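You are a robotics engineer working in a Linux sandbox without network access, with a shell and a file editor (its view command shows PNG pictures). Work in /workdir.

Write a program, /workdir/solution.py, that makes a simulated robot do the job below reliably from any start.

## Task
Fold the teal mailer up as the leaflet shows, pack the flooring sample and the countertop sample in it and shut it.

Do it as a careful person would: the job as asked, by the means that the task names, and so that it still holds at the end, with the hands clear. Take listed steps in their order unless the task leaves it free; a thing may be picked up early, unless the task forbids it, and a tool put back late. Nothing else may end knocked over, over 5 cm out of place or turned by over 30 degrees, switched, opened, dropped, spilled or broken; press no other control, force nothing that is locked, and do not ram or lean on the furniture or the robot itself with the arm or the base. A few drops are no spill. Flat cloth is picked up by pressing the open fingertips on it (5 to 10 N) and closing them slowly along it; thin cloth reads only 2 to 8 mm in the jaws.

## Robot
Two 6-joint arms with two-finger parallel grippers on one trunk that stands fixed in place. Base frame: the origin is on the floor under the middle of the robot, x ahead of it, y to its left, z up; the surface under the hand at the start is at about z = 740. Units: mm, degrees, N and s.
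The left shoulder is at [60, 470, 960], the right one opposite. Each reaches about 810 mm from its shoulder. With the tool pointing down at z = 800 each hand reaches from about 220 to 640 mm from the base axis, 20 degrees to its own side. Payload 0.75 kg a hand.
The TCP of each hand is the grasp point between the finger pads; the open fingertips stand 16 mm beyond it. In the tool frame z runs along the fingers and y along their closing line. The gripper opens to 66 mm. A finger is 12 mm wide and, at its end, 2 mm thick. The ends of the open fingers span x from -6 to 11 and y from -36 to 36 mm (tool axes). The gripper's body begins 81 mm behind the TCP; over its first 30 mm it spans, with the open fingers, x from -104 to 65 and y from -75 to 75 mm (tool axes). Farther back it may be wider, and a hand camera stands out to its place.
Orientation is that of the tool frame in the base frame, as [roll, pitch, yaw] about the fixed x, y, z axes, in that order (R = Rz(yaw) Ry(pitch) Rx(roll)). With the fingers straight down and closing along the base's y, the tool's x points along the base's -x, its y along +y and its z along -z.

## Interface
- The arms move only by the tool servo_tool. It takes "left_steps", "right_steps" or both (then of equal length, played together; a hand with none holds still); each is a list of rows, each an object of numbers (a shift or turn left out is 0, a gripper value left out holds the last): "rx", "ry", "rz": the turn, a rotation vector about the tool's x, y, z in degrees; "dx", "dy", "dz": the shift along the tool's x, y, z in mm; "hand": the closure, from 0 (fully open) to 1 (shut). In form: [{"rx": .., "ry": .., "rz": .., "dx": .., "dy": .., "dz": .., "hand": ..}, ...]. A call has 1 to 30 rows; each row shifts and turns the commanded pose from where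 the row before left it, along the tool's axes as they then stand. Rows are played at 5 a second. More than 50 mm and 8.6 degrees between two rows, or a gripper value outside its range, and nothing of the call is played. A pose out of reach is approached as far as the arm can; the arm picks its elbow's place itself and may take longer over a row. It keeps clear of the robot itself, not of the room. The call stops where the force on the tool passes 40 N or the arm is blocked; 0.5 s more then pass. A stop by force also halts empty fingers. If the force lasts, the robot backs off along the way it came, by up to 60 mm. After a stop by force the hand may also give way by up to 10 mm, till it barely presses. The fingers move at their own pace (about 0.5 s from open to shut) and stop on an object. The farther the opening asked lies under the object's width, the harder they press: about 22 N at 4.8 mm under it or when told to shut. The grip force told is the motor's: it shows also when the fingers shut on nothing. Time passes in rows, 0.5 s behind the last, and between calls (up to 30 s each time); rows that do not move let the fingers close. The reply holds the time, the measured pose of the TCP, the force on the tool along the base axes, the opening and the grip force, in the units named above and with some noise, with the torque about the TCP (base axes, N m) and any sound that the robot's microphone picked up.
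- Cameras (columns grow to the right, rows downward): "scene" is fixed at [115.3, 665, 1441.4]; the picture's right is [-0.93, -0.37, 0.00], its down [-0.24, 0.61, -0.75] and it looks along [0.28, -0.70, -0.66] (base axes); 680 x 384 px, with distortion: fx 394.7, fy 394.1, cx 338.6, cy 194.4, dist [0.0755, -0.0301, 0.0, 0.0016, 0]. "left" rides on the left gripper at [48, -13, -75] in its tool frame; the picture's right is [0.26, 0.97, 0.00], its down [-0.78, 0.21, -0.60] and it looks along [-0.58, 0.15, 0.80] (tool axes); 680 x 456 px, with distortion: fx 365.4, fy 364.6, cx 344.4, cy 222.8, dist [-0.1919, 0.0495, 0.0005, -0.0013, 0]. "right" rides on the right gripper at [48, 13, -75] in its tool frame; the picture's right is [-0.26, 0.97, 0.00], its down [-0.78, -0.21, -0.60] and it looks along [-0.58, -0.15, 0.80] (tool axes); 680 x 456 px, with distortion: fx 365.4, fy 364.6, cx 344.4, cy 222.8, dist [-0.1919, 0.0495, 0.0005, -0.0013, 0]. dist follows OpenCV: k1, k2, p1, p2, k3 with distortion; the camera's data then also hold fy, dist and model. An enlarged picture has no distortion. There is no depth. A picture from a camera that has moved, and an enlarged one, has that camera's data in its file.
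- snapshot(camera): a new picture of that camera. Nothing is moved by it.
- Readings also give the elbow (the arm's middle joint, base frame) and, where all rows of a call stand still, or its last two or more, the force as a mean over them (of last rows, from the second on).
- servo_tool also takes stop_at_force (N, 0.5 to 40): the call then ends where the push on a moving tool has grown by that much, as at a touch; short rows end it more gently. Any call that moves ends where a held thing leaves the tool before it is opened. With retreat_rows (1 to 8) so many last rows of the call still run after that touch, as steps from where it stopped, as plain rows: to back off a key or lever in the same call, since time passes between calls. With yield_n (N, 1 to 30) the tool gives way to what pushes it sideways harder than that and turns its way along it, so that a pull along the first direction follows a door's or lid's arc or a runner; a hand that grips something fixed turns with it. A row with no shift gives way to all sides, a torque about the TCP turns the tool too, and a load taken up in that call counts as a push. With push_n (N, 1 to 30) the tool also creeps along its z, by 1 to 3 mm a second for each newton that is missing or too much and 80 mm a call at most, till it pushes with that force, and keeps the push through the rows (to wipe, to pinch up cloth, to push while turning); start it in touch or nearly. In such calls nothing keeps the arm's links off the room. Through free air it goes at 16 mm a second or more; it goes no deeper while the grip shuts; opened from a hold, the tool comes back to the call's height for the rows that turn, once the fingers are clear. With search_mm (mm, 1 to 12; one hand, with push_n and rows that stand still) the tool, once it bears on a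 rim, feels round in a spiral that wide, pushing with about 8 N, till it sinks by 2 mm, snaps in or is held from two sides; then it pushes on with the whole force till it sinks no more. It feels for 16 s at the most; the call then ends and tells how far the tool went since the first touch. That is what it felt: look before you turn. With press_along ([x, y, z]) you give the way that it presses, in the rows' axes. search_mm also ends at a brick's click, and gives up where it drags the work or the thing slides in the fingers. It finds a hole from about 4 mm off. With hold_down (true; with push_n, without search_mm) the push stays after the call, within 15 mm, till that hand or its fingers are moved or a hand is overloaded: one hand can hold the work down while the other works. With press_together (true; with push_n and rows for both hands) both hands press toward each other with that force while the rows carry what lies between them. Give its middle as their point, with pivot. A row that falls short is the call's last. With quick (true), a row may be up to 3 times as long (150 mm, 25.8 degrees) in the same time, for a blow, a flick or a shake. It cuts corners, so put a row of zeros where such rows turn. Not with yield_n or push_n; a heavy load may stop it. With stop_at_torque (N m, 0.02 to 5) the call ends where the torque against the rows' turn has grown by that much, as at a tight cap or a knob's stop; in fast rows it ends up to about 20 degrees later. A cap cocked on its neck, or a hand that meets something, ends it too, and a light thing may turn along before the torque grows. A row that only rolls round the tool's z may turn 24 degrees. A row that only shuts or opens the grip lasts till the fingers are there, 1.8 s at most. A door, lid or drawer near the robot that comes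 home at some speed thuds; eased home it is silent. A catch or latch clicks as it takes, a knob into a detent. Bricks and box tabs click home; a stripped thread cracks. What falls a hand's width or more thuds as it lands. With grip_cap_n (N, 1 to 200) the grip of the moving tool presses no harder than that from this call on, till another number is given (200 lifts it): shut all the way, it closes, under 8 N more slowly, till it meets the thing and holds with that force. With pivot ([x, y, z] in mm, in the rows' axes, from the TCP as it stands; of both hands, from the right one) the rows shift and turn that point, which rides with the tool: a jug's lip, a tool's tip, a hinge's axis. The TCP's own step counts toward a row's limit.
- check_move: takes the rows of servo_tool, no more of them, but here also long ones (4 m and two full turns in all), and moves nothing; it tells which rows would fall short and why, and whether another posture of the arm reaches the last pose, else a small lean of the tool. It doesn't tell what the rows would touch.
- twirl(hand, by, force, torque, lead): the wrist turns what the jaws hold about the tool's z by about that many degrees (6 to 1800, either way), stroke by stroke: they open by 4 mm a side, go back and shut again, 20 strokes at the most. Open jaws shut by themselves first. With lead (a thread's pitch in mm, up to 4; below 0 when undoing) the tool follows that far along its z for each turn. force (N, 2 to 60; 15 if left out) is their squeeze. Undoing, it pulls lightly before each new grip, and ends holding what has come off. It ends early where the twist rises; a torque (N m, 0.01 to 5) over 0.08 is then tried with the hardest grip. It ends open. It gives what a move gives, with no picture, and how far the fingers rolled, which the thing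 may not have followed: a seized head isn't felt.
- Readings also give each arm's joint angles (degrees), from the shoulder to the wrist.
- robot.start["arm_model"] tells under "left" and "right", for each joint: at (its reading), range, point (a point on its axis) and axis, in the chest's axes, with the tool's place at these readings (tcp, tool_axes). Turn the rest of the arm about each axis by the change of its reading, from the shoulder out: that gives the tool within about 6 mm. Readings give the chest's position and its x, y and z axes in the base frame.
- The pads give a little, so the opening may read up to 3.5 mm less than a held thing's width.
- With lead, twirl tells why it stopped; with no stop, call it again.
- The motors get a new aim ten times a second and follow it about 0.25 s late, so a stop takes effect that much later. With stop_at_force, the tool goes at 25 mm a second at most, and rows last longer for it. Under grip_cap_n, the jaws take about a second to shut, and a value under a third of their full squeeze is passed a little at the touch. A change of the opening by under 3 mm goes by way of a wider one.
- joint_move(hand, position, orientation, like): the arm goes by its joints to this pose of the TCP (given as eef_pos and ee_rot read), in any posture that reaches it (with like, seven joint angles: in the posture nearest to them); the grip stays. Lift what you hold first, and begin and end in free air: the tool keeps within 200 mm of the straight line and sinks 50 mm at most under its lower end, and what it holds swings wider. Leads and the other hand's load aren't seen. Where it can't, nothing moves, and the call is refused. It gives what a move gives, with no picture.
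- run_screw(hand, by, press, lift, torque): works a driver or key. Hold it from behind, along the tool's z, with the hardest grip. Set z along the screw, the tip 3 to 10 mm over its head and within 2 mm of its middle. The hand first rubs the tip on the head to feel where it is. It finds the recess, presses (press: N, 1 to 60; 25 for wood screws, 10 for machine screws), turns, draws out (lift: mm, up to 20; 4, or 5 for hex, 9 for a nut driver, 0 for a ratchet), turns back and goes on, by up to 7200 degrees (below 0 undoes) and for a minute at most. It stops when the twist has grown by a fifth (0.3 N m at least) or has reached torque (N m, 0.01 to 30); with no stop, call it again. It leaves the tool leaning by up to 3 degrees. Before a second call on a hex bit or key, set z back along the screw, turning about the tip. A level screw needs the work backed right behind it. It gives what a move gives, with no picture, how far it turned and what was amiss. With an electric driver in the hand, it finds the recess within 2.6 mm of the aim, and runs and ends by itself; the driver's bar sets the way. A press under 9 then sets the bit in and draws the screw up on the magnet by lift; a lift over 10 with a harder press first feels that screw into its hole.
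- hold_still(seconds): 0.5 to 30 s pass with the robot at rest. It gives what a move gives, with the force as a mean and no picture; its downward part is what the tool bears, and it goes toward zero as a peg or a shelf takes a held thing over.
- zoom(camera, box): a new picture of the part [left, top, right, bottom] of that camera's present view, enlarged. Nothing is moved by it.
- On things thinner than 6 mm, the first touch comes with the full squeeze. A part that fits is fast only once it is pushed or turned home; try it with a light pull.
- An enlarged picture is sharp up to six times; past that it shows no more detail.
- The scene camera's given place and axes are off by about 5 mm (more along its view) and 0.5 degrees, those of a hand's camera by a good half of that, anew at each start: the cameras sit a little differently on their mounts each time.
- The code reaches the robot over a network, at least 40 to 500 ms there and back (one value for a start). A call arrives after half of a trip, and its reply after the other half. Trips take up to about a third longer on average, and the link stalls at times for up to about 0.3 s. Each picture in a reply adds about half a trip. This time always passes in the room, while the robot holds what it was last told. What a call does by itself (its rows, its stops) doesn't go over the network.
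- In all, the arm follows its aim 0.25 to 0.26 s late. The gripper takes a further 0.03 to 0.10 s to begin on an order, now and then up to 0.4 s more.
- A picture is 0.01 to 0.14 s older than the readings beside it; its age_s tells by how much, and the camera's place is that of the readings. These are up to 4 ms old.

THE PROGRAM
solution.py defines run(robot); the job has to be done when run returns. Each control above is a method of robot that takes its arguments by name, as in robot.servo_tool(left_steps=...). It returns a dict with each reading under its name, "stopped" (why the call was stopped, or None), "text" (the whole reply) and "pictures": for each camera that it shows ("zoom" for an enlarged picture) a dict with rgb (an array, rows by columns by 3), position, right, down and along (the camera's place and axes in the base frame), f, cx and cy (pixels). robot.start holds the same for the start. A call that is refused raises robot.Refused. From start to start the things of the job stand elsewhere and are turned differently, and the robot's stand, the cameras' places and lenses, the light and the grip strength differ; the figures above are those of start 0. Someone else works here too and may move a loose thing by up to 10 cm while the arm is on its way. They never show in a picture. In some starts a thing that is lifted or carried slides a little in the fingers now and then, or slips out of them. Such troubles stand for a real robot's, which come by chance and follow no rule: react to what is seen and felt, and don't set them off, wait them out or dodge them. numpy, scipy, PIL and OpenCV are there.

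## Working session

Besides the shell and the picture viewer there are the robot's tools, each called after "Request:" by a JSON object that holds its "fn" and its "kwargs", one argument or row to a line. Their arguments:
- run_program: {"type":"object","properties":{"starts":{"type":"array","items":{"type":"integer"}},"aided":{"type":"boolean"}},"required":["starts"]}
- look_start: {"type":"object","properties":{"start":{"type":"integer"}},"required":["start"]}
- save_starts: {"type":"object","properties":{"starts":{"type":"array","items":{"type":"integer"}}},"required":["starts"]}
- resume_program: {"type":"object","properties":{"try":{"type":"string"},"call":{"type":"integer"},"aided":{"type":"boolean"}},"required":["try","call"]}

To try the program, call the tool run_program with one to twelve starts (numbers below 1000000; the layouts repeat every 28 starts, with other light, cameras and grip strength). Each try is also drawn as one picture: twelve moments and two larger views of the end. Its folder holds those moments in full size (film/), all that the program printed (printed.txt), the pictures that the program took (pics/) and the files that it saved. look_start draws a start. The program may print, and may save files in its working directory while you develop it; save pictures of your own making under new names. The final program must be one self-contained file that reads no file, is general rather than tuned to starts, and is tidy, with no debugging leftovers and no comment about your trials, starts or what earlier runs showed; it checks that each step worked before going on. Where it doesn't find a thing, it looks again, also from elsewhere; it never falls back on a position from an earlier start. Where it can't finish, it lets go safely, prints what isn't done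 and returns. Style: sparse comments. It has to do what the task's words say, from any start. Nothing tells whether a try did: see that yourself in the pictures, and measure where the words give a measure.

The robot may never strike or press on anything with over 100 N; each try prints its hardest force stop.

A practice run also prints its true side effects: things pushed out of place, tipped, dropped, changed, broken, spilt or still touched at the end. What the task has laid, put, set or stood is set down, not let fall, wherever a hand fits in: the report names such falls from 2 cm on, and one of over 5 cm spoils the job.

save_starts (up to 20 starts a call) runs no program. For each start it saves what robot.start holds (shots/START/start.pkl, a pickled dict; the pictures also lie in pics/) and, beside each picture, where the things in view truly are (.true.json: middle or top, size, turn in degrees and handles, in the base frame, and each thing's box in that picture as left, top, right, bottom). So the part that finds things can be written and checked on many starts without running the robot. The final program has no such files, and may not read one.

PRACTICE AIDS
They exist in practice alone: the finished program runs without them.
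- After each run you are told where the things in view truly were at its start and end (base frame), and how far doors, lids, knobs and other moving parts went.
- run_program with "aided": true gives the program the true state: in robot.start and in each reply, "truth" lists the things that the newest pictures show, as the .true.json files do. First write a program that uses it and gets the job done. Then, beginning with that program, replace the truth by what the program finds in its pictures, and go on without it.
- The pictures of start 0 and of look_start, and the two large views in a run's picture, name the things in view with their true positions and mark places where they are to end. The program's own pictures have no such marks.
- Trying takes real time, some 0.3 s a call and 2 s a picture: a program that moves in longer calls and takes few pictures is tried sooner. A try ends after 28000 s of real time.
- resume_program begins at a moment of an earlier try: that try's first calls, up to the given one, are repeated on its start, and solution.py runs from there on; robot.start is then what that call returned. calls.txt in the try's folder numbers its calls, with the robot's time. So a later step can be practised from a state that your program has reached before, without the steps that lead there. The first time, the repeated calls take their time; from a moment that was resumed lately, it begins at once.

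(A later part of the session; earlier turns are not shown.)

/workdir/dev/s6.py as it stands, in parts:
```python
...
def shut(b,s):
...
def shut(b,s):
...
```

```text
truly, parts that move: teal mailer left inner wall turns from 90 (shut) to 0 (open) degrees: 0 at the start, -0.1 to 110.4 on the way, 93.3 at the end; teal mailer left wall top turns from 90 (shut) to 0 (open) degrees: 0 at the start, -0.3 to 94.6 on the way, 86.1 at the end; teal mailer left outer wall turns from 90 (shut) to 0 (open) degrees: -0 at the start, -0.2 to 91 on the way, 89.6 at the end; teal mailer left front ear turns from 90 (shut) to 0 (open) degrees: -0 at the start, -51 to 172 on the way, 89.6 at the end; teal mailer left back ear turns from 90 (shut) to 0 (open) degrees: 0 at the start, 0 to 172 on the way, 89.6 at the end; teal mailer front wall turns from 90 (shut) to 0 (open) degrees: 0 at the start, 0 to 152.8 on the way, 91.2 at the end; teal mailer right wall top turns from 90 (shut) to 0 (open) degrees: 0 at the start, -0.2 to 98.3 on the way, 86.6 at the end; teal mailer right outer wall turns from 90 (shut) to 0 (open) degrees: -0 at the start, -0.2 to 90.8 on the way, 89.6 at the end
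forced drop countertop sample 118
leaning None ([341.0, 114.0, 782.0], 67, -90.0)
leaning None ([341.0, 114.0, 782.0], 67, -90.0)
leaning None ([341.0, 113.0, 782.0], 67, -90.0)
leaning None ([341.0, 113.0, 782.0], 67, -90.0)
leaning None ([341.0, 113.0, 782.0], 66, -90.0)
leaning [339. 103. 779.   0. -66. -93.] ([341.0, 112.0, 782.0], 65, -90.0)
forced shut failure
real 3111 t 2348

start 49: the program ran to its end; ended at 1757 s after 995 calls; force stops 0; side effects: none; picture: runs/083_start49/film.png
truly, at the start (base frame, mm): teal mailer middle [363.0, 26.0, 741.0], turned -122.0 degrees; flooring sample middle [488.0, -333.0, 748.0], turned -29.0 degrees; teal mailer inside top [367.0, 23.0, 743.0], turned -122.0 degrees; countertop sample middle [503.0, 323.0, 748.0], turned 45.0 degrees; teal mailer left front ear middle [351.0, 170.0, 741.0], turned to -0.0 degrees (shut 90.0, open 0.0); teal mailer left inner wall middle [469.0, 192.0, 741.0], turned to 0.0 degrees (shut 90.0, open 0.0); teal mailer left wall top middle [450.0, 162.0, 741.0], turned to 0.0 degrees (shut 90.0, open 0.0); teal mailer left outer wall middle [431.0, 132.0, 741.0], turned to -0.0 degrees (shut 90.0, open 0.0); teal mailer right wall top middle [276.0, -111.0, 741.0], turned to 0.0 degrees (shut 90.0, open 0.0); teal mailer right inner wall middle [258.0, -141.0, 741.0], turned to 0.0 degrees (shut 90.0, open 0.0); teal mailer right back ear middle [376.0, -118.0, 741.0], turned to 0.0 degrees (shut 90.0, open 0.0); teal mailer right outer wall middle [296.0, -81.0, 741.0], turned to -0.0 degrees (shut 90.0, open 0.0); teal mailer right lid wing middle [456.0, -159.0, 741.0], turned to 0.0 degrees (shut 90.0, open 0.0); teal mailer front wall middle [288.0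, 73.0, 741.0], turned to 0.0 degrees (shut 90.0, open 0.0); teal mailer left back ear middle [499.0, 76.0, 741.0], turned to 0.0 degrees (shut 90.0, open 0.0); teal mailer right front ear middle [228.0, -25.0, 741.0], turned to -0.0 degrees (shut 90.0, open 0.0)
truly, at the end (base frame, mm): teal mailer middle [360.0, -2.0, 741.0], turned -92.0 degrees; model steps middle [345.0, 485.0, 748.0], turned -90.0 degrees; model bed middle [260.0, 465.0, 753.0], turned -90.0 degrees; teal mailer right wall top middle [358.0, -92.0, 807.0], turned to 88.0 degrees (shut 90.0, open 0.0); teal mailer left wall top middle [363.0, 88.0, 807.0], turned to 87.9 degrees (shut 90.0, open 0.0); model roof middle [475.0, 525.0, 763.0], turned -88.0 degrees; teal mailer right outer wall middle [358.0, -95.0, 774.0], turned to 89.6 degrees (shut 90.0, open 0.0); teal mailer right inner wall middle [358.0, -88.0, 775.0], turned to 91.4 degrees (shut 90.0, open 0.0); teal mailer right lid wing middle [361.0, -82.0, 780.0], turned to 95.5 degrees (shut 90.0, open 0.0); teal mailer left outer wall middle [363.0, 92.0, 774.0], turned to 89.6 degrees (shut 90.0, open 0.0); teal mailer left inner wall middle [363.0, 84.0, 775.0], turned to 91.4 degrees (shut 90.0, open 0.0); model sofa middle [255.0, 540.0, 752.0], turned -90.0 degrees; teal mailer left lid wing middle [366.0, 78.0, 780.0], turned to 95.7 degrees (shut 90.0, open 0.0); model porch middle [335.0, 575.0, 758.0], turned -90.0 degrees; teal mailer lid middle [363.0, -2.0, 804.0], turned to 92.9 degrees (shut 90.0, open 0.0); model tree middle [420.0, 650.0, 769.0], turned -90.0 degrees
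truly, parts that move: teal mailer left front ear turns from 90 (shut) to 0 (open) degrees: -0 at the start, -33.6 to 172 on the way, 89.5 at the end; teal mailer left inner wall turns from 90 (shut) to 0 (open) degrees: 0 at the start, -0.1 to 103.8 on the way, 91.4 at the end; teal mailer left wall top turns from 90 (shut) to 0 (open) degrees: 0 at the start, -0.3 to 93.8 on the way, 87.9 at the end; teal mailer left outer wall turns from 90 (shut) to 0 (open) degrees: -0 at the start, -0.2 to 90.9 on the way, 89.6 at the end; teal mailer right wall top turns from 90 (shut) to 0 (open) degrees: 0 at the start, -0.2 to 98.2 on the way, 88 at the end; teal mailer right inner wall turns from 90 (shut) to 0 (open) degrees: 0 at the start, -0.1 to 109 on the way, 91.4 at the end; teal mailer right back ear turns from 90 (shut) to 0 (open) degrees: 0 at the start, 0 to 172 on the way, 89.5 at the end; teal mailer right outer wall turns from 90 (shut) to 0 (open) degrees: -0 at the start, -0.1 to 90.7 on the way, 89.6 at the end
forced shut failure
real 2599 t 1757

start 51: the program ran to its end; ended at 1522 s after 819 calls; force stops 1, the hardest at 45 N; side effects: none; picture: runs/083_start51/film.png
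truly, at the start (base frame, mm): teal mailer middle [327.0, -26.0, 741.0], turned -71.0 degrees; flooring sample middle [336.0, -321.0, 748.0], turned -147.0 degrees; teal mailer inside top [331.0, -25.0, 743.0], turned -71.0 degrees; countertop sample middle [441.0, 322.0, 748.0], turned -157.0 degrees; teal mailer right outer wall middle [369.0, -145.0, 741.0], turned to -0.0 degrees (shut 90.0, open 0.0); teal mailer right front ear middle [282.0, -164.0, 741.0], turned to -0.0 degrees (shut 90.0, open 0.0); teal mailer right wall top middle [380.0, -179.0, 741.0], turned to 0.0 degrees (shut 90.0, open 0.0); teal mailer right inner wall middle [392.0, -213.0, 741.0], turned to 0.0 degrees (shut 90.0, open 0.0); teal mailer front wall middle [244.0, -55.0, 741.0], turned to 0.0 degrees (shut 90.0, open 0.0); teal mailer right back ear middle [448.0, -106.0, 741.0], turned to 0.0 degrees (shut 90.0, open 0.0); teal mailer left back ear middle [373.0, 111.0, 741.0], turned to 0.0 degrees (shut 90.0, open 0.0); teal mailer left outer wall middle [286.0, 93.0, 741.0], turned to -0.0 degrees (shut 90.0, open 0.0); teal mailer left wall top middle [275.0, 127.0, 741.0], turned to 0.0 degrees (shut 90.0, open 0.0); teal mailer back wall middle [412.0, 3.0, 741.0], turned to -0.0 degrees (shut 90.0, open 0.0); teal mailer left inner wall middle [263.0, 160.0, 741.0], turned to 0.0 degrees (shut 90.0, open 0.0); teal mailer left lid wing middle [460.0, 132.0, 741.0], turned to 0.0 degrees (shut 90.0, open 0.0)
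truly, at the end (base frame, mm): teal mailer middle [351.0, 1.0, 741.0], turned -96.0 degrees; model steps middle [345.0, 485.0, 748.0], turned -90.0 degrees; model bed middle [260.0, 465.0, 753.0], turned -90.0 degrees; teal mailer left wall top middle [361.0, 90.0, 807.0], turned to 88.5 degrees (shut 90.0, open 0.0); teal mailer right wall top middle [341.0, -89.0, 807.0], turned to 87.7 degrees (shut 90.0, open 0.0); model roof middle [475.0, 525.0, 763.0], turned -88.0 degrees; teal mailer left outer wall middle [361.0, 94.0, 774.0], turned to 89.6 degrees (shut 90.0, open 0.0); teal mailer right outer wall middle [340.0, -92.0, 774.0], turned to 89.6 degrees (shut 90.0, open 0.0); model sofa middle [255.0, 540.0, 752.0], turned -90.0 degrees; teal mailer left inner wall middle [361.0, 87.0, 775.0], turned to 90.8 degrees (shut 90.0, open 0.0); teal mailer right inner wall middle [341.0, -85.0, 775.0], turned to 91.7 degrees (shut 90.0, open 0.0); teal mailer right lid wing middle [345.0, -79.0, 781.0], turned to 94.4 degrees (shut 90.0, open 0.0); teal mailer left lid wing middle [363.0, 79.0, 781.0], turned to 97.6 degrees (shut 90.0, open 0.0); model porch middle [335.0, 575.0, 758.0], turned -90.0 degrees; teal mailer lid middle [353.0, 0.0, 805.0], turned to 92.7 degrees (shut 90.0, open 0.0); model tree middle [420.0, 650.0, 769.0], turned -90.0 degrees
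truly, parts that move: teal mailer right outer wall turns from 90 (shut) to 0 (open) degrees: -0 at the start, -0.1 to 90.8 on the way, 89.6 at the end; teal mailer right front ear turns from 90 (shut) to 0 (open) degrees: -0 at the start, -34.9 to 172 on the way, 89.4 at the end; teal mailer right wall top turns from 90 (shut) to 0 (open) degrees: 0 at the start, -0.2 to 98.1 on the way, 87.7 at the end; teal mailer right inner wall turns from 90 (shut) to 0 (open) degrees: 0 at the start, 0 to 99.1 on the way, 91.7 at the end; teal mailer front wall turns from 90 (shut) to 0 (open) degrees: 0 at the start, 0 to 148.7 on the way, 91.2 at the end; teal mailer right back ear turns from 90 (shut) to 0 (open) degrees: 0 at the start, 0 to 172 on the way, 89.5 at the end; teal mailer left back ear turns from 90 (shut) to 0 (open) degrees: 0 at the start, 0 to 172 on the way, 89.5 at the end; teal mailer left outer wall turns from 90 (shut) to 0 (open) degrees: -0 at the start, -0.2 to 90.9 on the way, 89.6 at the end
forced shut failure
real 2293 t 1521

start 52: the program ran to its end; ended at 1424 s after 742 calls; force stops 0; side effects: none; picture: runs/083_start52/film.png
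truly, at the start (base frame, mm): teal mailer middle [368.0, -34.0, 741.0], turned -115.0 degrees; flooring sample middle [510.0, -342.0, 748.0], turned -143.0 degrees; teal mailer inside top [372.0, -36.0, 743.0], turned -115.0 degrees; countertop sample middle [493.0, 309.0, 748.0], turned -1.0 degrees; teal mailer right back ear middle [400.0, -175.0, 741.0], turned to 0.0 degrees (shut 90.0, open 0.0); teal mailer right outer wall middle [316.0, -148.0, 741.0], turned to -0.0 degrees (shut 90.0, open 0.0); teal mailer right wall top middle [301.0, -181.0, 741.0], turned to 0.0 degrees (shut 90.0, open 0.0); teal mailer right inner wall middle [286.0, -213.0, 741.0], turned to 0.0 degrees (shut 90.0, open 0.0); teal mailer right lid wing middle [484.0, -204.0, 741.0], turned to 0.0 degrees (shut 90.0, open 0.0); teal mailer left front ear middle [337.0, 107.0, 741.0], turned to -0.0 degrees (shut 90.0, open 0.0); teal mailer back wall middle [449.0, -71.0, 741.0], turned to -0.0 degrees (shut 90.0, open 0.0); teal mailer right front ear middle [241.0, -102.0, 741.0], turned to -0.0 degrees (shut 90.0, open 0.0); teal mailer left outer wall middle [421.0, 80.0, 741.0], turned to -0.0 degrees (shut 90.0, open 0.0); teal mailer left wall top middle [436.0, 113.0, 741.0], turned to 0.0 degrees (shut 90.0, open 0.0); teal mailer left inner wall middle [451.0, 145.0, 741.0], turned to 0.0 degrees (shut 90.0, open 0.0); teal mailer lid middle [529.0, -108.0, 741.0], turned to -0.0 degrees (shut 90.0, open 0.0)
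truly, at the end (base frame, mm): teal mailer middle [342.0, -1.0, 741.0], turned -97.0 degrees; model bed middle [310.0, 415.0, 753.0], turned -90.0 degrees; model steps middle [395.0, 435.0, 748.0], turned -90.0 degrees; model sofa middle [305.0, 490.0, 752.0], turned -90.0 degrees; model porch middle [385.0, 525.0, 758.0], turned -90.0 degrees; teal mailer right wall top middle [331.0, -90.0, 806.0], turned to 91.9 degrees (shut 90.0, open 0.0); teal mailer left wall top middle [353.0, 89.0, 806.0], turned to 93.0 degrees (shut 90.0, open 0.0); model roof middle [525.0, 475.0, 763.0], turned -88.0 degrees; teal mailer right outer wall middle [331.0, -94.0, 774.0], turned to 89.6 degrees (shut 90.0, open 0.0); teal mailer right inner wall middle [331.0, -86.0, 774.0], turned to 87.5 degrees (shut 90.0, open 0.0); teal mailer right lid wing middle [335.0, -80.0, 780.0], turned to 95.4 degrees (shut 90.0, open 0.0); teal mailer left outer wall middle [354.0, 92.0, 774.0], turned to 89.6 degrees (shut 90.0, open 0.0); teal mailer left inner wall middle [353.0, 85.0, 774.0], turned to 86.3 degrees (shut 90.0, open 0.0); teal mailer left lid wing middle [355.0, 78.0, 781.0], turned to 96.4 degrees (shut 90.0, open 0.0); model kitchen counter middle [304.0, 580.0, 756.0], turned -90.0 degrees; model bathtub middle [385.0, 600.0, 749.0], turned -90.0 degrees
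truly, parts that move: teal mailer right back ear turns from 90 (shut) to 0 (open) degrees: 0 at the start, 0 to 172 on the way, 89.5 at the end; teal mailer right outer wall turns from 90 (shut) to 0 (open) degrees: -0 at the start, -0.1 to 90.7 on the way, 89.6 at the end; teal mailer right wall top turns from 90 (shut) to 0 (open) degrees: 0 at the start, -0.1 to 98.1 on the way, 91.9 at the end; teal mailer right inner wall turns from 90 (shut) to 0 (open) degrees: 0 at the start, 0 to 109.3 on the way, 87.5 at the end; teal mailer right lid wing turns from 90 (shut) to 0 (open) degrees: 0 at the start, 0 to 166.9 on the way, 95.4 at the end; teal mailer left front ear turns from 90 (shut) to 0 (open) degrees: -0 at the start, -44.5 to 172 on the way, 89.5 at the end; teal mailer back wall turns from 90 (shut) to 0 (open) degrees: -0 at the start, -0.2 to 92.4 on the way, 89.3 at the end; teal mailer right front ear turns from 90 (shut) to 0 (open) degrees: -0 at the start, -44.5 to 172 on the way, 89.5 at the end
forced drop flooring sample 72
leaning [347. -78. 788.   0. -67. -92.] ([347.0, -67.0, 792.0], 67, 90.0)
real 2080 t 1423

start 54: the program ran to its end; ended at 1580 s after 757 calls; force stops 0; side effects: none; picture: runs/083_start54/film.png
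truly, at the start (base frame, mm): teal mailer middle [352.0, -38.0, 741.0], turned -112.0 degrees; flooring sample middle [400.0, -388.0, 748.0], turned 14.0 degrees; teal mailer inside top [356.0, -39.0, 743.0], turned -112.0 degrees; countertop sample middle [499.0, 331.0, 748.0], turned -177.0 degrees; teal mailer right lid wing middle [475.0, -203.0, 741.0], turned to 0.0 degrees (shut 90.0, open 0.0); teal mailer right back ear middle [390.0, -178.0, 741.0], turned to 0.0 degrees (shut 90.0, open 0.0); teal mailer right inner wall middle [278.0, -220.0, 741.0], turned to 0.0 degrees (shut 90.0, open 0.0); teal mailer right wall top middle [291.0, -188.0, 741.0], turned to 0.0 degrees (shut 90.0, open 0.0); teal mailer right outer wall middle [304.0, -155.0, 741.0], turned to -0.0 degrees (shut 90.0, open 0.0); teal mailer lid middle [515.0, -105.0, 741.0], turned to -0.0 degrees (shut 90.0, open 0.0); teal mailer back wall middle [435.0, -72.0, 741.0], turned to -0.0 degrees (shut 90.0, open 0.0); teal mailer left front ear middle [314.0, 102.0, 741.0], turned to -0.0 degrees (shut 90.0, open 0.0); teal mailer tuck flap middle [593.0, -136.0, 741.0], turned to -0.0 degrees (shut 90.0, open 0.0); teal mailer front wall middle [270.0, -4.0, 741.0], turned to 0.0 degrees (shut 90.0, open 0.0); teal mailer left outer wall middle [400.0, 79.0, 741.0], turned to -0.0 degrees (shut 90.0, open 0.0); teal mailer left wall top middle [413.0, 112.0, 741.0], turned to 0.0 degrees (shut 90.0, open 0.0)
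truly, at the end (base frame, mm): teal mailer middle [344.0, 0.0, 741.0], turned -97.0 degrees; model steps middle [345.0, 485.0, 748.0], turned -90.0 degrees; model bed middle [260.0, 465.0, 753.0], turned -90.0 degrees; teal mailer left wall top middle [355.0, 90.0, 807.0], turned to 90.2 degrees (shut 90.0, open 0.0); teal mailer right wall top middle [333.0, -89.0, 807.0], turned to 86.0 degrees (shut 90.0, open 0.0); model roof middle [475.0, 525.0, 763.0], turned -88.0 degrees; teal mailer left outer wall middle [356.0, 93.0, 774.0], turned to 89.6 degrees (shut 90.0, open 0.0); model sofa middle [255.0, 540.0, 752.0], turned -90.0 degrees; teal mailer right outer wall middle [333.0, -92.0, 774.0], turned to 89.6 degrees (shut 90.0, open 0.0); teal mailer left inner wall middle [355.0, 86.0, 775.0], turned to 89.2 degrees (shut 90.0, open 0.0); teal mailer left lid wing middle [357.0, 78.0, 781.0], turned to 99.2 degrees (shut 90.0, open 0.0); teal mailer right inner wall middle [334.0, -85.0, 775.0], turned to 93.4 degrees (shut 90.0, open 0.0); teal mailer right lid wing middle [337.0, -79.0, 781.0], turned to 96.7 degrees (shut 90.0, open 0.0); model porch middle [335.0, 575.0, 758.0], turned -90.0 degrees; teal mailer lid middle [347.0, 0.0, 805.0], turned to 92.4 degrees (shut 90.0, open 0.0); model kitchen counter middle [255.0, 630.0, 756.0], turned -90.0 degrees
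truly, parts that move: teal mailer right lid wing turns from 90 (shut) to 0 (open) degrees: 0 at the start, 0 to 167 on the way, 96.7 at the end; teal mailer right back ear turns from 90 (shut) to 0 (open) degrees: 0 at the start, 0 to 172 on the way, 89.5 at the end; teal mailer right inner wall turns from 90 (shut) to 0 (open) degrees: 0 at the start, 0 to 109.3 on the way, 93.4 at the end; teal mailer right wall top turns from 90 (shut) to 0 (open) degrees: 0 at the start, -0.3 to 98.2 on the way, 86 at the end; teal mailer right outer wall turns from 90 (shut) to 0 (open) degrees: -0 at the start, -0.2 to 90.8 on the way, 89.6 at the end; teal mailer lid turns from 90 (shut) to 0 (open) degrees: -0 at the start, -57.2 to 98.3 on the way, 92.4 at the end; teal mailer back wall turns from 90 (shut) to 0 (open) degrees: -0 at the start, -0.2 to 90.4 on the way, 89.3 at the end; teal mailer left front ear turns from 90 (shut) to 0 (open) degrees: -0 at the start, -51.7 to 172 on the way, 89.5 at the end
forced drop countertop sample 118
leaning [363. 118. 776.   0. -57. -93.] ([368.0, 124.0, 780.0], 55, -90.0)
real 2218 t 1578

start 55: the program ran to its end; ended at 1575 s after 771 calls; force stops 0; side effects: countertop sample was let fall 4 cm into its place; picture: runs/083_start55/film.png
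truly, at the start (base frame, mm): teal mailer middle [308.0, -41.0, 741.0], turned -101.0 degrees; flooring sample middle [281.0, -379.0, 748.0], turned -148.0 degrees; teal mailer inside top [312.0, -42.0, 743.0], turned -101.0 degrees; countertop sample middle [434.0, 256.0, 748.0], turned 171.0 degrees; teal mailer left inner wall middle [345.0, 152.0, 741.0], turned to 0.0 degrees (shut 90.0, open 0.0); teal mailer left wall top middle [338.0, 118.0, 741.0], turned to 0.0 degrees (shut 90.0, open 0.0); teal mailer left outer wall middle [332.0, 82.0, 741.0], turned to -0.0 degrees (shut 90.0, open 0.0); teal mailer left back ear middle [415.0, 55.0, 741.0], turned to 0.0 degrees (shut 90.0, open 0.0); teal mailer left lid wing middle [501.0, 29.0, 741.0], turned to 0.0 degrees (shut 90.0, open 0.0); teal mailer right lid wing middle [461.0, -179.0, 741.0], turned to 0.0 degrees (shut 90.0, open 0.0); teal mailer left front ear middle [243.0, 88.0, 741.0], turned to -0.0 degrees (shut 90.0, open 0.0); teal mailer right inner wall middle [271.0, -235.0, 741.0], turned to 0.0 degrees (shut 90.0, open 0.0); teal mailer back wall middle [395.0, -58.0, 741.0], turned to -0.0 degrees (shut 90.0, open 0.0); teal mailer right outer wall middle [284.0, -165.0, 741.0], turned to -0.0 degrees (shut 90.0, open 0.0); teal mailer lid middle [481.0, -75.0, 741.0], turned to -0.0 degrees (shut 90.0, open 0.0); teal mailer front wall middle [221.0, -25.0, 741.0], turned to 0.0 degrees (shut 90.0, open 0.0)
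truly, at the end (base frame, mm): teal mailer middle [342.0, 6.0, 741.0], turned -95.0 degrees; model steps middle [345.0, 485.0, 748.0], turned -90.0 degrees; model bed middle [260.0, 465.0, 753.0], turned -90.0 degrees; teal mailer left wall top middle [350.0, 96.0, 806.0], turned to 92.2 degrees (shut 90.0, open 0.0); teal mailer right wall top middle [335.0, -84.0, 806.0], turned to 91.8 degrees (shut 90.0, open 0.0); teal mailer left outer wall middle [350.0, 99.0, 774.0], turned to 89.6 degrees (shut 90.0, open 0.0); model roof middle [475.0, 525.0, 763.0], turned -88.0 degrees; teal mailer left inner wall middle [350.0, 92.0, 774.0], turned to 87.2 degrees (shut 90.0, open 0.0); model sofa middle [255.0, 540.0, 752.0], turned -90.0 degrees; teal mailer right outer wall middle [334.0, -87.0, 774.0], turned to 89.6 degrees (shut 90.0, open 0.0); teal mailer left lid wing middle [352.0, 84.0, 781.0], turned to 98.0 degrees (shut 90.0, open 0.0); teal mailer right inner wall middle [335.0, -80.0, 774.0], turned to 87.5 degrees (shut 90.0, open 0.0); teal mailer right lid wing middle [339.0, -74.0, 780.0], turned to 94.2 degrees (shut 90.0, open 0.0); model porch middle [335.0, 575.0, 758.0], turned -90.0 degrees; teal mailer lid middle [345.0, 6.0, 804.0], turned to 92.9 degrees (shut 90.0, open 0.0); model kitchen counter middle [255.0, 630.0, 756.0], turned -90.0 degrees
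truly, parts that move: teal mailer left inner wall turns from 90 (shut) to 0 (open) degrees: 0 at the start, 0 to 109.3 on the way, 87.2 at the end; teal mailer left wall top turns from 90 (shut) to 0 (open) degrees: 0 at the start, -0.2 to 94.2 on the way, 92.2 at the end; teal mailer left outer wall turns from 90 (shut) to 0 (open) degrees: -0 at the start, -0.1 to 91 on the way, 89.6 at the end; teal mailer left back ear turns from 90 (shut) to 0 (open) degrees: 0 at the start, 0 to 172 on the way, 89.5 at the end; teal mailer left lid wing turns from 90 (shut) to 0 (open) degrees: 0 at the start, 0 to 168.8 on the way, 98 at the end; teal mailer right lid wing turns from 90 (shut) to 0 (open) degrees: 0 at the start, 0 to 167.5 on the way, 94.2 at the end; teal mailer left front ear turns from 90 (shut) to 0 (open) degrees: -0 at the start, -41 to 172 on the way, 89.5 at the end; teal mailer right inner wall turns from 90 (shut) to 0 (open) degrees: 0 at the start, 0 to 108.9 on the way, 87.5 at the end
forced drop countertop sample 68
leaning None ([336.0, 38.0, 767.0], 180, 89.0)
real 2283 t 1573

start 67: the program ran to its end; ended at 1440 s after 762 calls; force stops 0; side effects: none; picture: runs/083_start67/film.png
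truly, at the start (base frame, mm): teal mailer middle [340.0, 5.0, 741.0], turned -114.0 degrees; flooring sample middle [353.0, -331.0, 748.0], turned -22.0 degrees; teal mailer inside top [344.0, 3.0, 743.0], turned -114.0 degrees; countertop sample middle [436.0, 327.0, 748.0], turned 149.0 degrees; teal mailer left inner wall middle [420.0, 185.0, 741.0], turned to 0.0 degrees (shut 90.0, open 0.0); teal mailer left wall top middle [406.0, 152.0, 741.0], turned to 0.0 degrees (shut 90.0, open 0.0); teal mailer left front ear middle [307.0, 145.0, 741.0], turned to -0.0 degrees (shut 90.0, open 0.0); teal mailer left outer wall middle [391.0, 120.0, 741.0], turned to -0.0 degrees (shut 90.0, open 0.0); teal mailer right back ear middle [373.0, -136.0, 741.0], turned to 0.0 degrees (shut 90.0, open 0.0); teal mailer right lid wing middle [458.0, -164.0, 741.0], turned to 0.0 degrees (shut 90.0, open 0.0); teal mailer right wall top middle [274.0, -143.0, 741.0], turned to 0.0 degrees (shut 90.0, open 0.0); teal mailer right outer wall middle [289.0, -111.0, 741.0], turned to -0.0 degrees (shut 90.0, open 0.0); teal mailer right inner wall middle [260.0, -176.0, 741.0], turned to 0.0 degrees (shut 90.0, open 0.0); teal mailer left back ear middle [467.0, 74.0, 741.0], turned to 0.0 degrees (shut 90.0, open 0.0); teal mailer back wall middle [422.0, -32.0, 741.0], turned to -0.0 degrees (shut 90.0, open 0.0); teal mailer lid middle [501.0, -67.0, 741.0], turned to -0.0 degrees (shut 90.0, open 0.0)
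truly, at the end (base frame, mm): teal mailer middle [338.0, 4.0, 741.0], turned -94.0 degrees; teal mailer left wall top middle [344.0, 94.0, 806.0], turned to 93.2 degrees (shut 90.0, open 0.0); teal mailer right wall top middle [332.0, -86.0, 806.0], turned to 91.7 degrees (shut 90.0, open 0.0); model bed middle [260.0, 515.0, 753.0], turned -90.0 degrees; model steps middle [345.0, 535.0, 748.0], turned -90.0 degrees; teal mailer left outer wall middle [344.0, 97.0, 774.0], turned to 89.6 degrees (shut 90.0, open 0.0); teal mailer left inner wall middle [343.0, 90.0, 774.0], turned to 86.2 degrees (shut 90.0, open 0.0); teal mailer left lid wing middle [346.0, 83.0, 780.0], turned to 97.1 degrees (shut 90.0, open 0.0); teal mailer right outer wall middle [332.0, -89.0, 774.0], turned to 89.6 degrees (shut 90.0, open 0.0); teal mailer right inner wall middle [333.0, -82.0, 774.0], turned to 87.7 degrees (shut 90.0, open 0.0); teal mailer right lid wing middle [336.0, -76.0, 780.0], turned to 95.5 degrees (shut 90.0, open 0.0); model roof middle [475.0, 575.0, 763.0], turned -88.0 degrees; model sofa middle [255.0, 590.0, 752.0], turned -90.0 degrees; model porch middle [335.0, 625.0, 758.0], turned -90.0 degrees; teal mailer lid middle [340.0, 4.0, 804.0], turned to 92.9 degrees (shut 90.0, open 0.0); teal mailer tuck flap middle [285.0, 7.0, 773.0], turned to 86.5 degrees (shut 90.0, open 0.0)
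truly, parts that move: teal mailer left inner wall turns from 90 (shut) to 0 (open) degrees: 0 at the start, 0 to 109 on the way, 86.2 at the end; teal mailer left wall top turns from 90 (shut) to 0 (open) degrees: 0 at the start, -0.3 to 94.9 on the way, 93.2 at the end; teal mailer left front ear turns from 90 (shut) to 0 (open) degrees: -0 at the start, -42.8 to 172 on the way, 89.6 at the end; teal mailer left outer wall turns from 90 (shut) to 0 (open) degrees: -0 at the start, -0.2 to 91 on the way, 89.6 at the end; teal mailer right back ear turns from 90 (shut) to 0 (open) degrees: 0 at the start, 0 to 172 on the way, 89.5 at the end; teal mailer right lid wing turns from 90 (shut) to 0 (open) degrees: 0 at the start, 0 to 164.5 on the way, 95.5 at the end; teal mailer right wall top turns from 90 (shut) to 0 (open) degrees: 0 at the start, -0.3 to 98.2 on the way, 91.7 at the end; teal mailer right outer wall turns from 90 (shut) to 0 (open) degrees: -0 at the start, -0.2 to 90.8 on the way, 89.6 at the end
forced drop flooring sample 72
leaning [339. -69. 789.   0. -61. -90.] ([338.0, -63.0, 790.0], 61, -89.0)
real 2134 t 1439

start 68: the program ran to its end; ended at 2015 s after 1049 calls; force stops 4, the hardest at 45 N; side effects: none; picture: runs/083_start68/film.png
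truly, at the start (base frame, mm): teal mailer middle [322.0, -44.0, 741.0], turned -92.0 degrees; flooring sample middle [402.0, -410.0, 748.0], turned -54.0 degrees; teal mailer inside top [326.0, -45.0, 743.0], turned -92.0 degrees; countertop sample middle [360.0, 273.0, 748.0], turned 92.0 degrees; teal mailer left back ear middle [412.0, 68.0, 741.0], turned to 0.0 degrees (shut 90.0, open 0.0); teal mailer left wall top middle [326.0, 117.0, 741.0], turned to 0.0 degrees (shut 90.0, open 0.0); teal mailer left inner wall middle [327.0, 153.0, 741.0], turned to 0.0 degrees (shut 90.0, open 0.0); teal mailer left outer wall middle [325.0, 82.0, 741.0], turned to -0.0 degrees (shut 90.0, open 0.0); teal mailer right wall top middle [317.0, -206.0, 741.0], turned to 0.0 degrees (shut 90.0, open 0.0); teal mailer right inner wall middle [316.0, -241.0, 741.0], turned to 0.0 degrees (shut 90.0, open 0.0); teal mailer right outer wall middle [318.0, -170.0, 741.0], turned to -0.0 degrees (shut 90.0, open 0.0); teal mailer right back ear middle [406.0, -162.0, 741.0], turned to 0.0 degrees (shut 90.0, open 0.0); teal mailer left lid wing middle [501.0, 56.0, 741.0], turned to 0.0 degrees (shut 90.0, open 0.0); teal mailer right front ear middle [231.0, -157.0, 741.0], turned to -0.0 degrees (shut 90.0, open 0.0); teal mailer left front ear middle [237.0, 73.0, 741.0], turned to -0.0 degrees (shut 90.0, open 0.0); teal mailer right lid wing middle [495.0, -155.0, 741.0], turned to 0.0 degrees (shut 90.0, open 0.0)
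truly, at the end (base frame, mm): teal mailer middle [294.0, -6.0, 741.0], turned -100.0 degrees; flooring sample middle [303.0, -11.0, 751.0], turned -95.0 degrees; teal mailer inside top [298.0, -7.0, 743.0], turned -100.0 degrees; countertop sample middle [302.0, -19.0, 767.0], turned -95.0 degrees; model bed middle [260.0, 415.0, 753.0], turned -90.0 degrees; teal mailer right lid wing middle [314.0, -98.0, 863.0], turned to 77.1 degrees (shut 90.0, open 0.0); model sofa middle [255.0, 490.0, 752.0], turned -90.0 degrees; teal mailer left lid wing middle [345.0, 74.0, 863.0], turned to 75.4 degrees (shut 90.0, open 0.0); model porch middle [335.0, 525.0, 758.0], turned -90.0 degrees; teal mailer right wall top middle [278.0, -95.0, 806.0], turned to 93.8 degrees (shut 90.0, open 0.0); teal mailer left wall top middle [310.0, 83.0, 806.0], turned to 93.8 degrees (shut 90.0, open 0.0); teal mailer right back ear middle [309.0, -100.0, 773.0], turned to 89.5 degrees (shut 90.0, open 0.0); teal mailer right outer wall middle [278.0, -98.0, 774.0], turned to 89.6 degrees (shut 90.0, open 0.0); model roof middle [475.0, 475.0, 763.0], turned -88.0 degrees; teal mailer left front ear middle [277.0, 89.0, 774.0], turned to 89.5 degrees (shut 90.0, open 0.0); teal mailer right inner wall middle [279.0, -91.0, 774.0], turned to 85.6 degrees (shut 90.0, open 0.0)
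truly, parts that move: teal mailer left back ear turns from 90 (shut) to 0 (open) degrees: 0 at the start, 0 to 172 on the way, 89.5 at the end; teal mailer left wall top turns from 90 (shut) to 0 (open) degrees: 0 at the start, -0.3 to 95.2 on the way, 93.8 at the end; teal mailer left inner wall turns from 90 (shut) to 0 (open) degrees: 0 at the start, -0.1 to 109.5 on the way, 85.6 at the end; teal mailer left outer wall turns from 90 (shut) to 0 (open) degrees: -0 at the start, -0.2 to 91.1 on the way, 89.6 at the end; teal mailer right wall top turns from 90 (shut) to 0 (open) degrees: 0 at the start, -0.3 to 98.6 on the way, 93.8 at the end; teal mailer right inner wall turns from 90 (shut) to 0 (open) degrees: 0 at the start, 0 to 109.5 on the way, 85.6 at the end; teal mailer right outer wall turns from 90 (shut) to 0 (open) degrees: -0 at the start, -0.2 to 90.8 on the way, 89.6 at the end; teal mailer right back ear turns from 90 (shut) to 0 (open) degrees: 0 at the start, 0 to 172 on the way, 89.5 at the end
forced drop countertop sample 68
leaning None ([330.0, 50.0, 791.0], 36, -90.0)
leaning [330.  69. 791.   0.  49. -85.] ([331.0, 49.0, 791.0], 35, -89.0)
FAILED shutting the lid could not shut the lid
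real 2828 t 2013

start 74: the program ran to its end; ended at 1361 s after 731 calls; force stops 0; side effects: counter sample was dropped, not set down; countertop sample was let fall 5 cm into its place; picture: runs/083_start74/film.png
truly, at the start (base frame, mm): teal mailer middle [284.0, -18.0, 741.0], turned -60.0 degrees; flooring sample middle [427.0, -374.0, 748.0], turned 117.0 degrees; teal mailer inside top [287.0, -16.0, 743.0], turned -60.0 degrees; countertop sample middle [293.0, 401.0, 748.0], turned 93.0 degrees; teal mailer right outer wall middle [347.0, -128.0, 741.0], turned to -0.0 degrees (shut 90.0, open 0.0); teal mailer right wall top middle [364.0, -159.0, 741.0], turned to 0.0 degrees (shut 90.0, open 0.0); teal mailer right inner wall middle [382.0, -189.0, 741.0], turned to 0.0 degrees (shut 90.0, open 0.0); teal mailer right front ear middle [265.0, -162.0, 741.0], turned to -0.0 degrees (shut 90.0, open 0.0); teal mailer right back ear middle [417.0, -75.0, 741.0], turned to 0.0 degrees (shut 90.0, open 0.0); teal mailer front wall middle [207.0, -63.0, 741.0], turned to 0.0 degrees (shut 90.0, open 0.0); teal mailer back wall middle [361.0, 26.0, 741.0], turned to -0.0 degrees (shut 90.0, open 0.0); teal mailer left back ear middle [303.0, 125.0, 741.0], turned to 0.0 degrees (shut 90.0, open 0.0); teal mailer left lid wing middle [384.0, 161.0, 741.0], turned to 0.0 degrees (shut 90.0, open 0.0); teal mailer right lid wing middle [490.0, -23.0, 741.0], turned to 0.0 degrees (shut 90.0, open 0.0); teal mailer left outer wall middle [221.0, 91.0, 741.0], turned to -0.0 degrees (shut 90.0, open 0.0); teal mailer lid middle [437.0, 69.0, 741.0], turned to -0.0 degrees (shut 90.0, open 0.0)
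truly, at the end (base frame, mm): teal mailer middle [339.0, -8.0, 741.0], turned -96.0 degrees; model steps middle [295.0, 485.0, 748.0], turned -90.0 degrees; teal mailer right wall top middle [330.0, -97.0, 806.0], turned to 92.4 degrees (shut 90.0, open 0.0); model bed middle [210.0, 465.0, 753.0], turned -90.0 degrees; teal mailer left wall top middle [348.0, 82.0, 806.0], turned to 92.5 degrees (shut 90.0, open 0.0); model roof middle [425.0, 525.0, 763.0], turned -88.0 degrees; teal mailer right outer wall middle [329.0, -101.0, 774.0], turned to 89.6 degrees (shut 90.0, open 0.0); teal mailer left outer wall middle [349.0, 85.0, 774.0], turned to 89.6 degrees (shut 90.0, open 0.0); teal mailer right inner wall middle [330.0, -94.0, 774.0], turned to 87.0 degrees (shut 90.0, open 0.0); teal mailer right lid wing middle [334.0, -87.0, 780.0], turned to 95.3 degrees (shut 90.0, open 0.0); teal mailer left lid wing middle [351.0, 74.0, 780.0], turned to 89.1 degrees (shut 90.0, open 0.0); teal mailer left inner wall middle [348.0, 78.0, 774.0], turned to 86.9 degrees (shut 90.0, open 0.0); model porch middle [285.0, 575.0, 758.0], turned -90.0 degrees; model sofa middle [205.0, 540.0, 752.0], turned -90.0 degrees; teal mailer lid middle [341.0, -8.0, 804.0], turned to 92.9 degrees (shut 90.0, open 0.0); model tree middle [370.0, 650.0, 769.0], turned -90.0 degrees
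truly, parts that move: teal mailer right outer wall turns from 90 (shut) to 0 (open) degrees: -0 at the start, -0.2 to 90.8 on the way, 89.6 at the end; teal mailer right wall top turns from 90 (shut) to 0 (open) degrees: 0 at the start, -0.2 to 98.1 on the way, 92.4 at the end; teal mailer right inner wall turns from 90 (shut) to 0 (open) degrees: 0 at the start, 0 to 105.8 on the way, 87 at the end; teal mailer right front ear turns from 90 (shut) to 0 (open) degrees: -0 at the start, -50.2 to 172 on the way, 89.5 at the end; teal mailer right back ear turns from 90 (shut) to 0 (open) degrees: 0 at the start, 0 to 172 on the way, 89.5 at the end; teal mailer front wall turns from 90 (shut) to 0 (open) degrees: 0 at the start, 0 to 152.6 on the way, 91.2 at the end; teal mailer back wall turns from 90 (shut) to 0 (open) degrees: -0 at the start, -0.4 to 91.4 on the way, 89.3 at the end; teal mailer left back ear turns from 90 (shut) to 0 (open) degrees: 0 at the start, 0 to 172 on the way, 89.5 at the end
forced drop countertop sample 68
leaning None ([345.0, 33.0, 767.0], 0, 90.0)
real 2020 t 1360

start 75: the program ran to its end; ended at 2020 s after 1176 calls; force stops 0; side effects: none; picture: runs/083_start75/film.png
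truly, at the start (base frame, mm): teal mailer middle [255.0, -82.0, 741.0], turned -111.0 degrees; flooring sample middle [455.0, -344.0, 748.0], turned 153.0 degrees; teal mailer inside top [258.0, -84.0, 743.0], turned -111.0 degrees; countertop sample middle [350.0, 317.0, 748.0], turned 77.0 degrees; teal mailer right lid wing middle [381.0, -245.0, 741.0], turned to 0.0 degrees (shut 90.0, open 0.0); teal mailer right back ear middle [295.0, -221.0, 741.0], turned to 0.0 degrees (shut 90.0, open 0.0); teal mailer left outer wall middle [300.0, 35.0, 741.0], turned to -0.0 degrees (shut 90.0, open 0.0); teal mailer left wall top middle [313.0, 69.0, 741.0], turned to 0.0 degrees (shut 90.0, open 0.0); teal mailer left inner wall middle [325.0, 102.0, 741.0], turned to 0.0 degrees (shut 90.0, open 0.0); teal mailer left front ear middle [214.0, 57.0, 741.0], turned to -0.0 degrees (shut 90.0, open 0.0); teal mailer lid middle [419.0, -146.0, 741.0], turned to -0.0 degrees (shut 90.0, open 0.0); teal mailer back wall middle [338.0, -114.0, 741.0], turned to -0.0 degrees (shut 90.0, open 0.0); teal mailer left back ear middle [378.0, -6.0, 741.0], turned to 0.0 degrees (shut 90.0, open 0.0); teal mailer right outer wall middle [209.0, -200.0, 741.0], turned to -0.0 degrees (shut 90.0, open 0.0); teal mailer right wall top middle [196.0, -233.0, 741.0], turned to 0.0 degrees (shut 90.0, open 0.0); teal mailer tuck flap middle [497.0, -176.0, 741.0], turned to -0.0 degrees (shut 90.0, open 0.0)
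truly, at the end (base frame, mm): teal mailer middle [454.0, -13.0, 741.0], turned -67.0 degrees; flooring sample middle [451.0, -21.0, 751.0], turned 110.0 degrees; teal mailer inside top [458.0, -11.0, 743.0], turned -67.0 degrees; countertop sample middle [449.0, -10.0, 767.0], turned 109.0 degrees; model roof middle [425.0, 475.0, 763.0], turned -88.0 degrees; teal mailer left lid wing middle [451.0, 72.0, 857.0], turned to 97.6 degrees (shut 90.0, open 0.0); teal mailer right lid wing middle [514.0, -74.0, 857.0], turned to 94.8 degrees (shut 90.0, open 0.0); teal mailer right wall top middle [490.0, -96.0, 806.0], turned to 90.6 degrees (shut 90.0, open 0.0); model steps middle [295.0, 435.0, 748.0], turned -90.0 degrees; teal mailer right front ear middle [460.0, -108.0, 773.0], turned to 89.5 degrees (shut 90.0, open 0.0); teal mailer left wall top middle [418.0, 70.0, 807.0], turned to 89.6 degrees (shut 90.0, open 0.0); teal mailer right outer wall middle [491.0, -99.0, 774.0], turned to 89.5 degrees (shut 90.0, open 0.0); teal mailer left back ear middle [450.0, 84.0, 775.0], turned to 89.5 degrees (shut 90.0, open 0.0); teal mailer right inner wall middle [488.0, -92.0, 774.0], turned to 88.7 degrees (shut 90.0, open 0.0); teal mailer left outer wall middle [417.0, 73.0, 774.0], turned to 89.5 degrees (shut 90.0, open 0.0); teal mailer left inner wall middle [420.0, 67.0, 775.0], turned to 89.7 degrees (shut 90.0, open 0.0)
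truly, parts that move: teal mailer right lid wing turns from 90 (shut) to 0 (open) degrees: 0 at the start, 0 to 165.2 on the way, 94.8 at the end; teal mailer right back ear turns from 90 (shut) to 0 (open) degrees: 0 at the start, 0 to 172 on the way, 89.5 at the end; teal mailer left outer wall turns from 90 (shut) to 0 (open) degrees: -0 at the start, -0.2 to 91 on the way, 89.5 at the end; teal mailer left wall top turns from 90 (shut) to 0 (open) degrees: 0 at the start, -0.4 to 94.2 on the way, 89.6 at the end; teal mailer left inner wall turns from 90 (shut) to 0 (open) degrees: 0 at the start, 0 to 108.4 on the way, 89.7 at the end; teal mailer left front ear turns from 90 (shut) to 0 (open) degrees: -0 at the start, -35.9 to 172 on the way, 89.5 at the end; teal mailer lid turns from 90 (shut) to 0 (open) degrees: -0 at the start, -60.7 to 89.2 on the way, 0.7 at the end; teal mailer back wall turns from 90 (shut) to 0 (open) degrees: -0 at the start, -0.3 to 92.4 on the way, 84.1 at the end
forced shut failure
FAILED shutting the lid could not shut the lid
real 3009 t 2019
```

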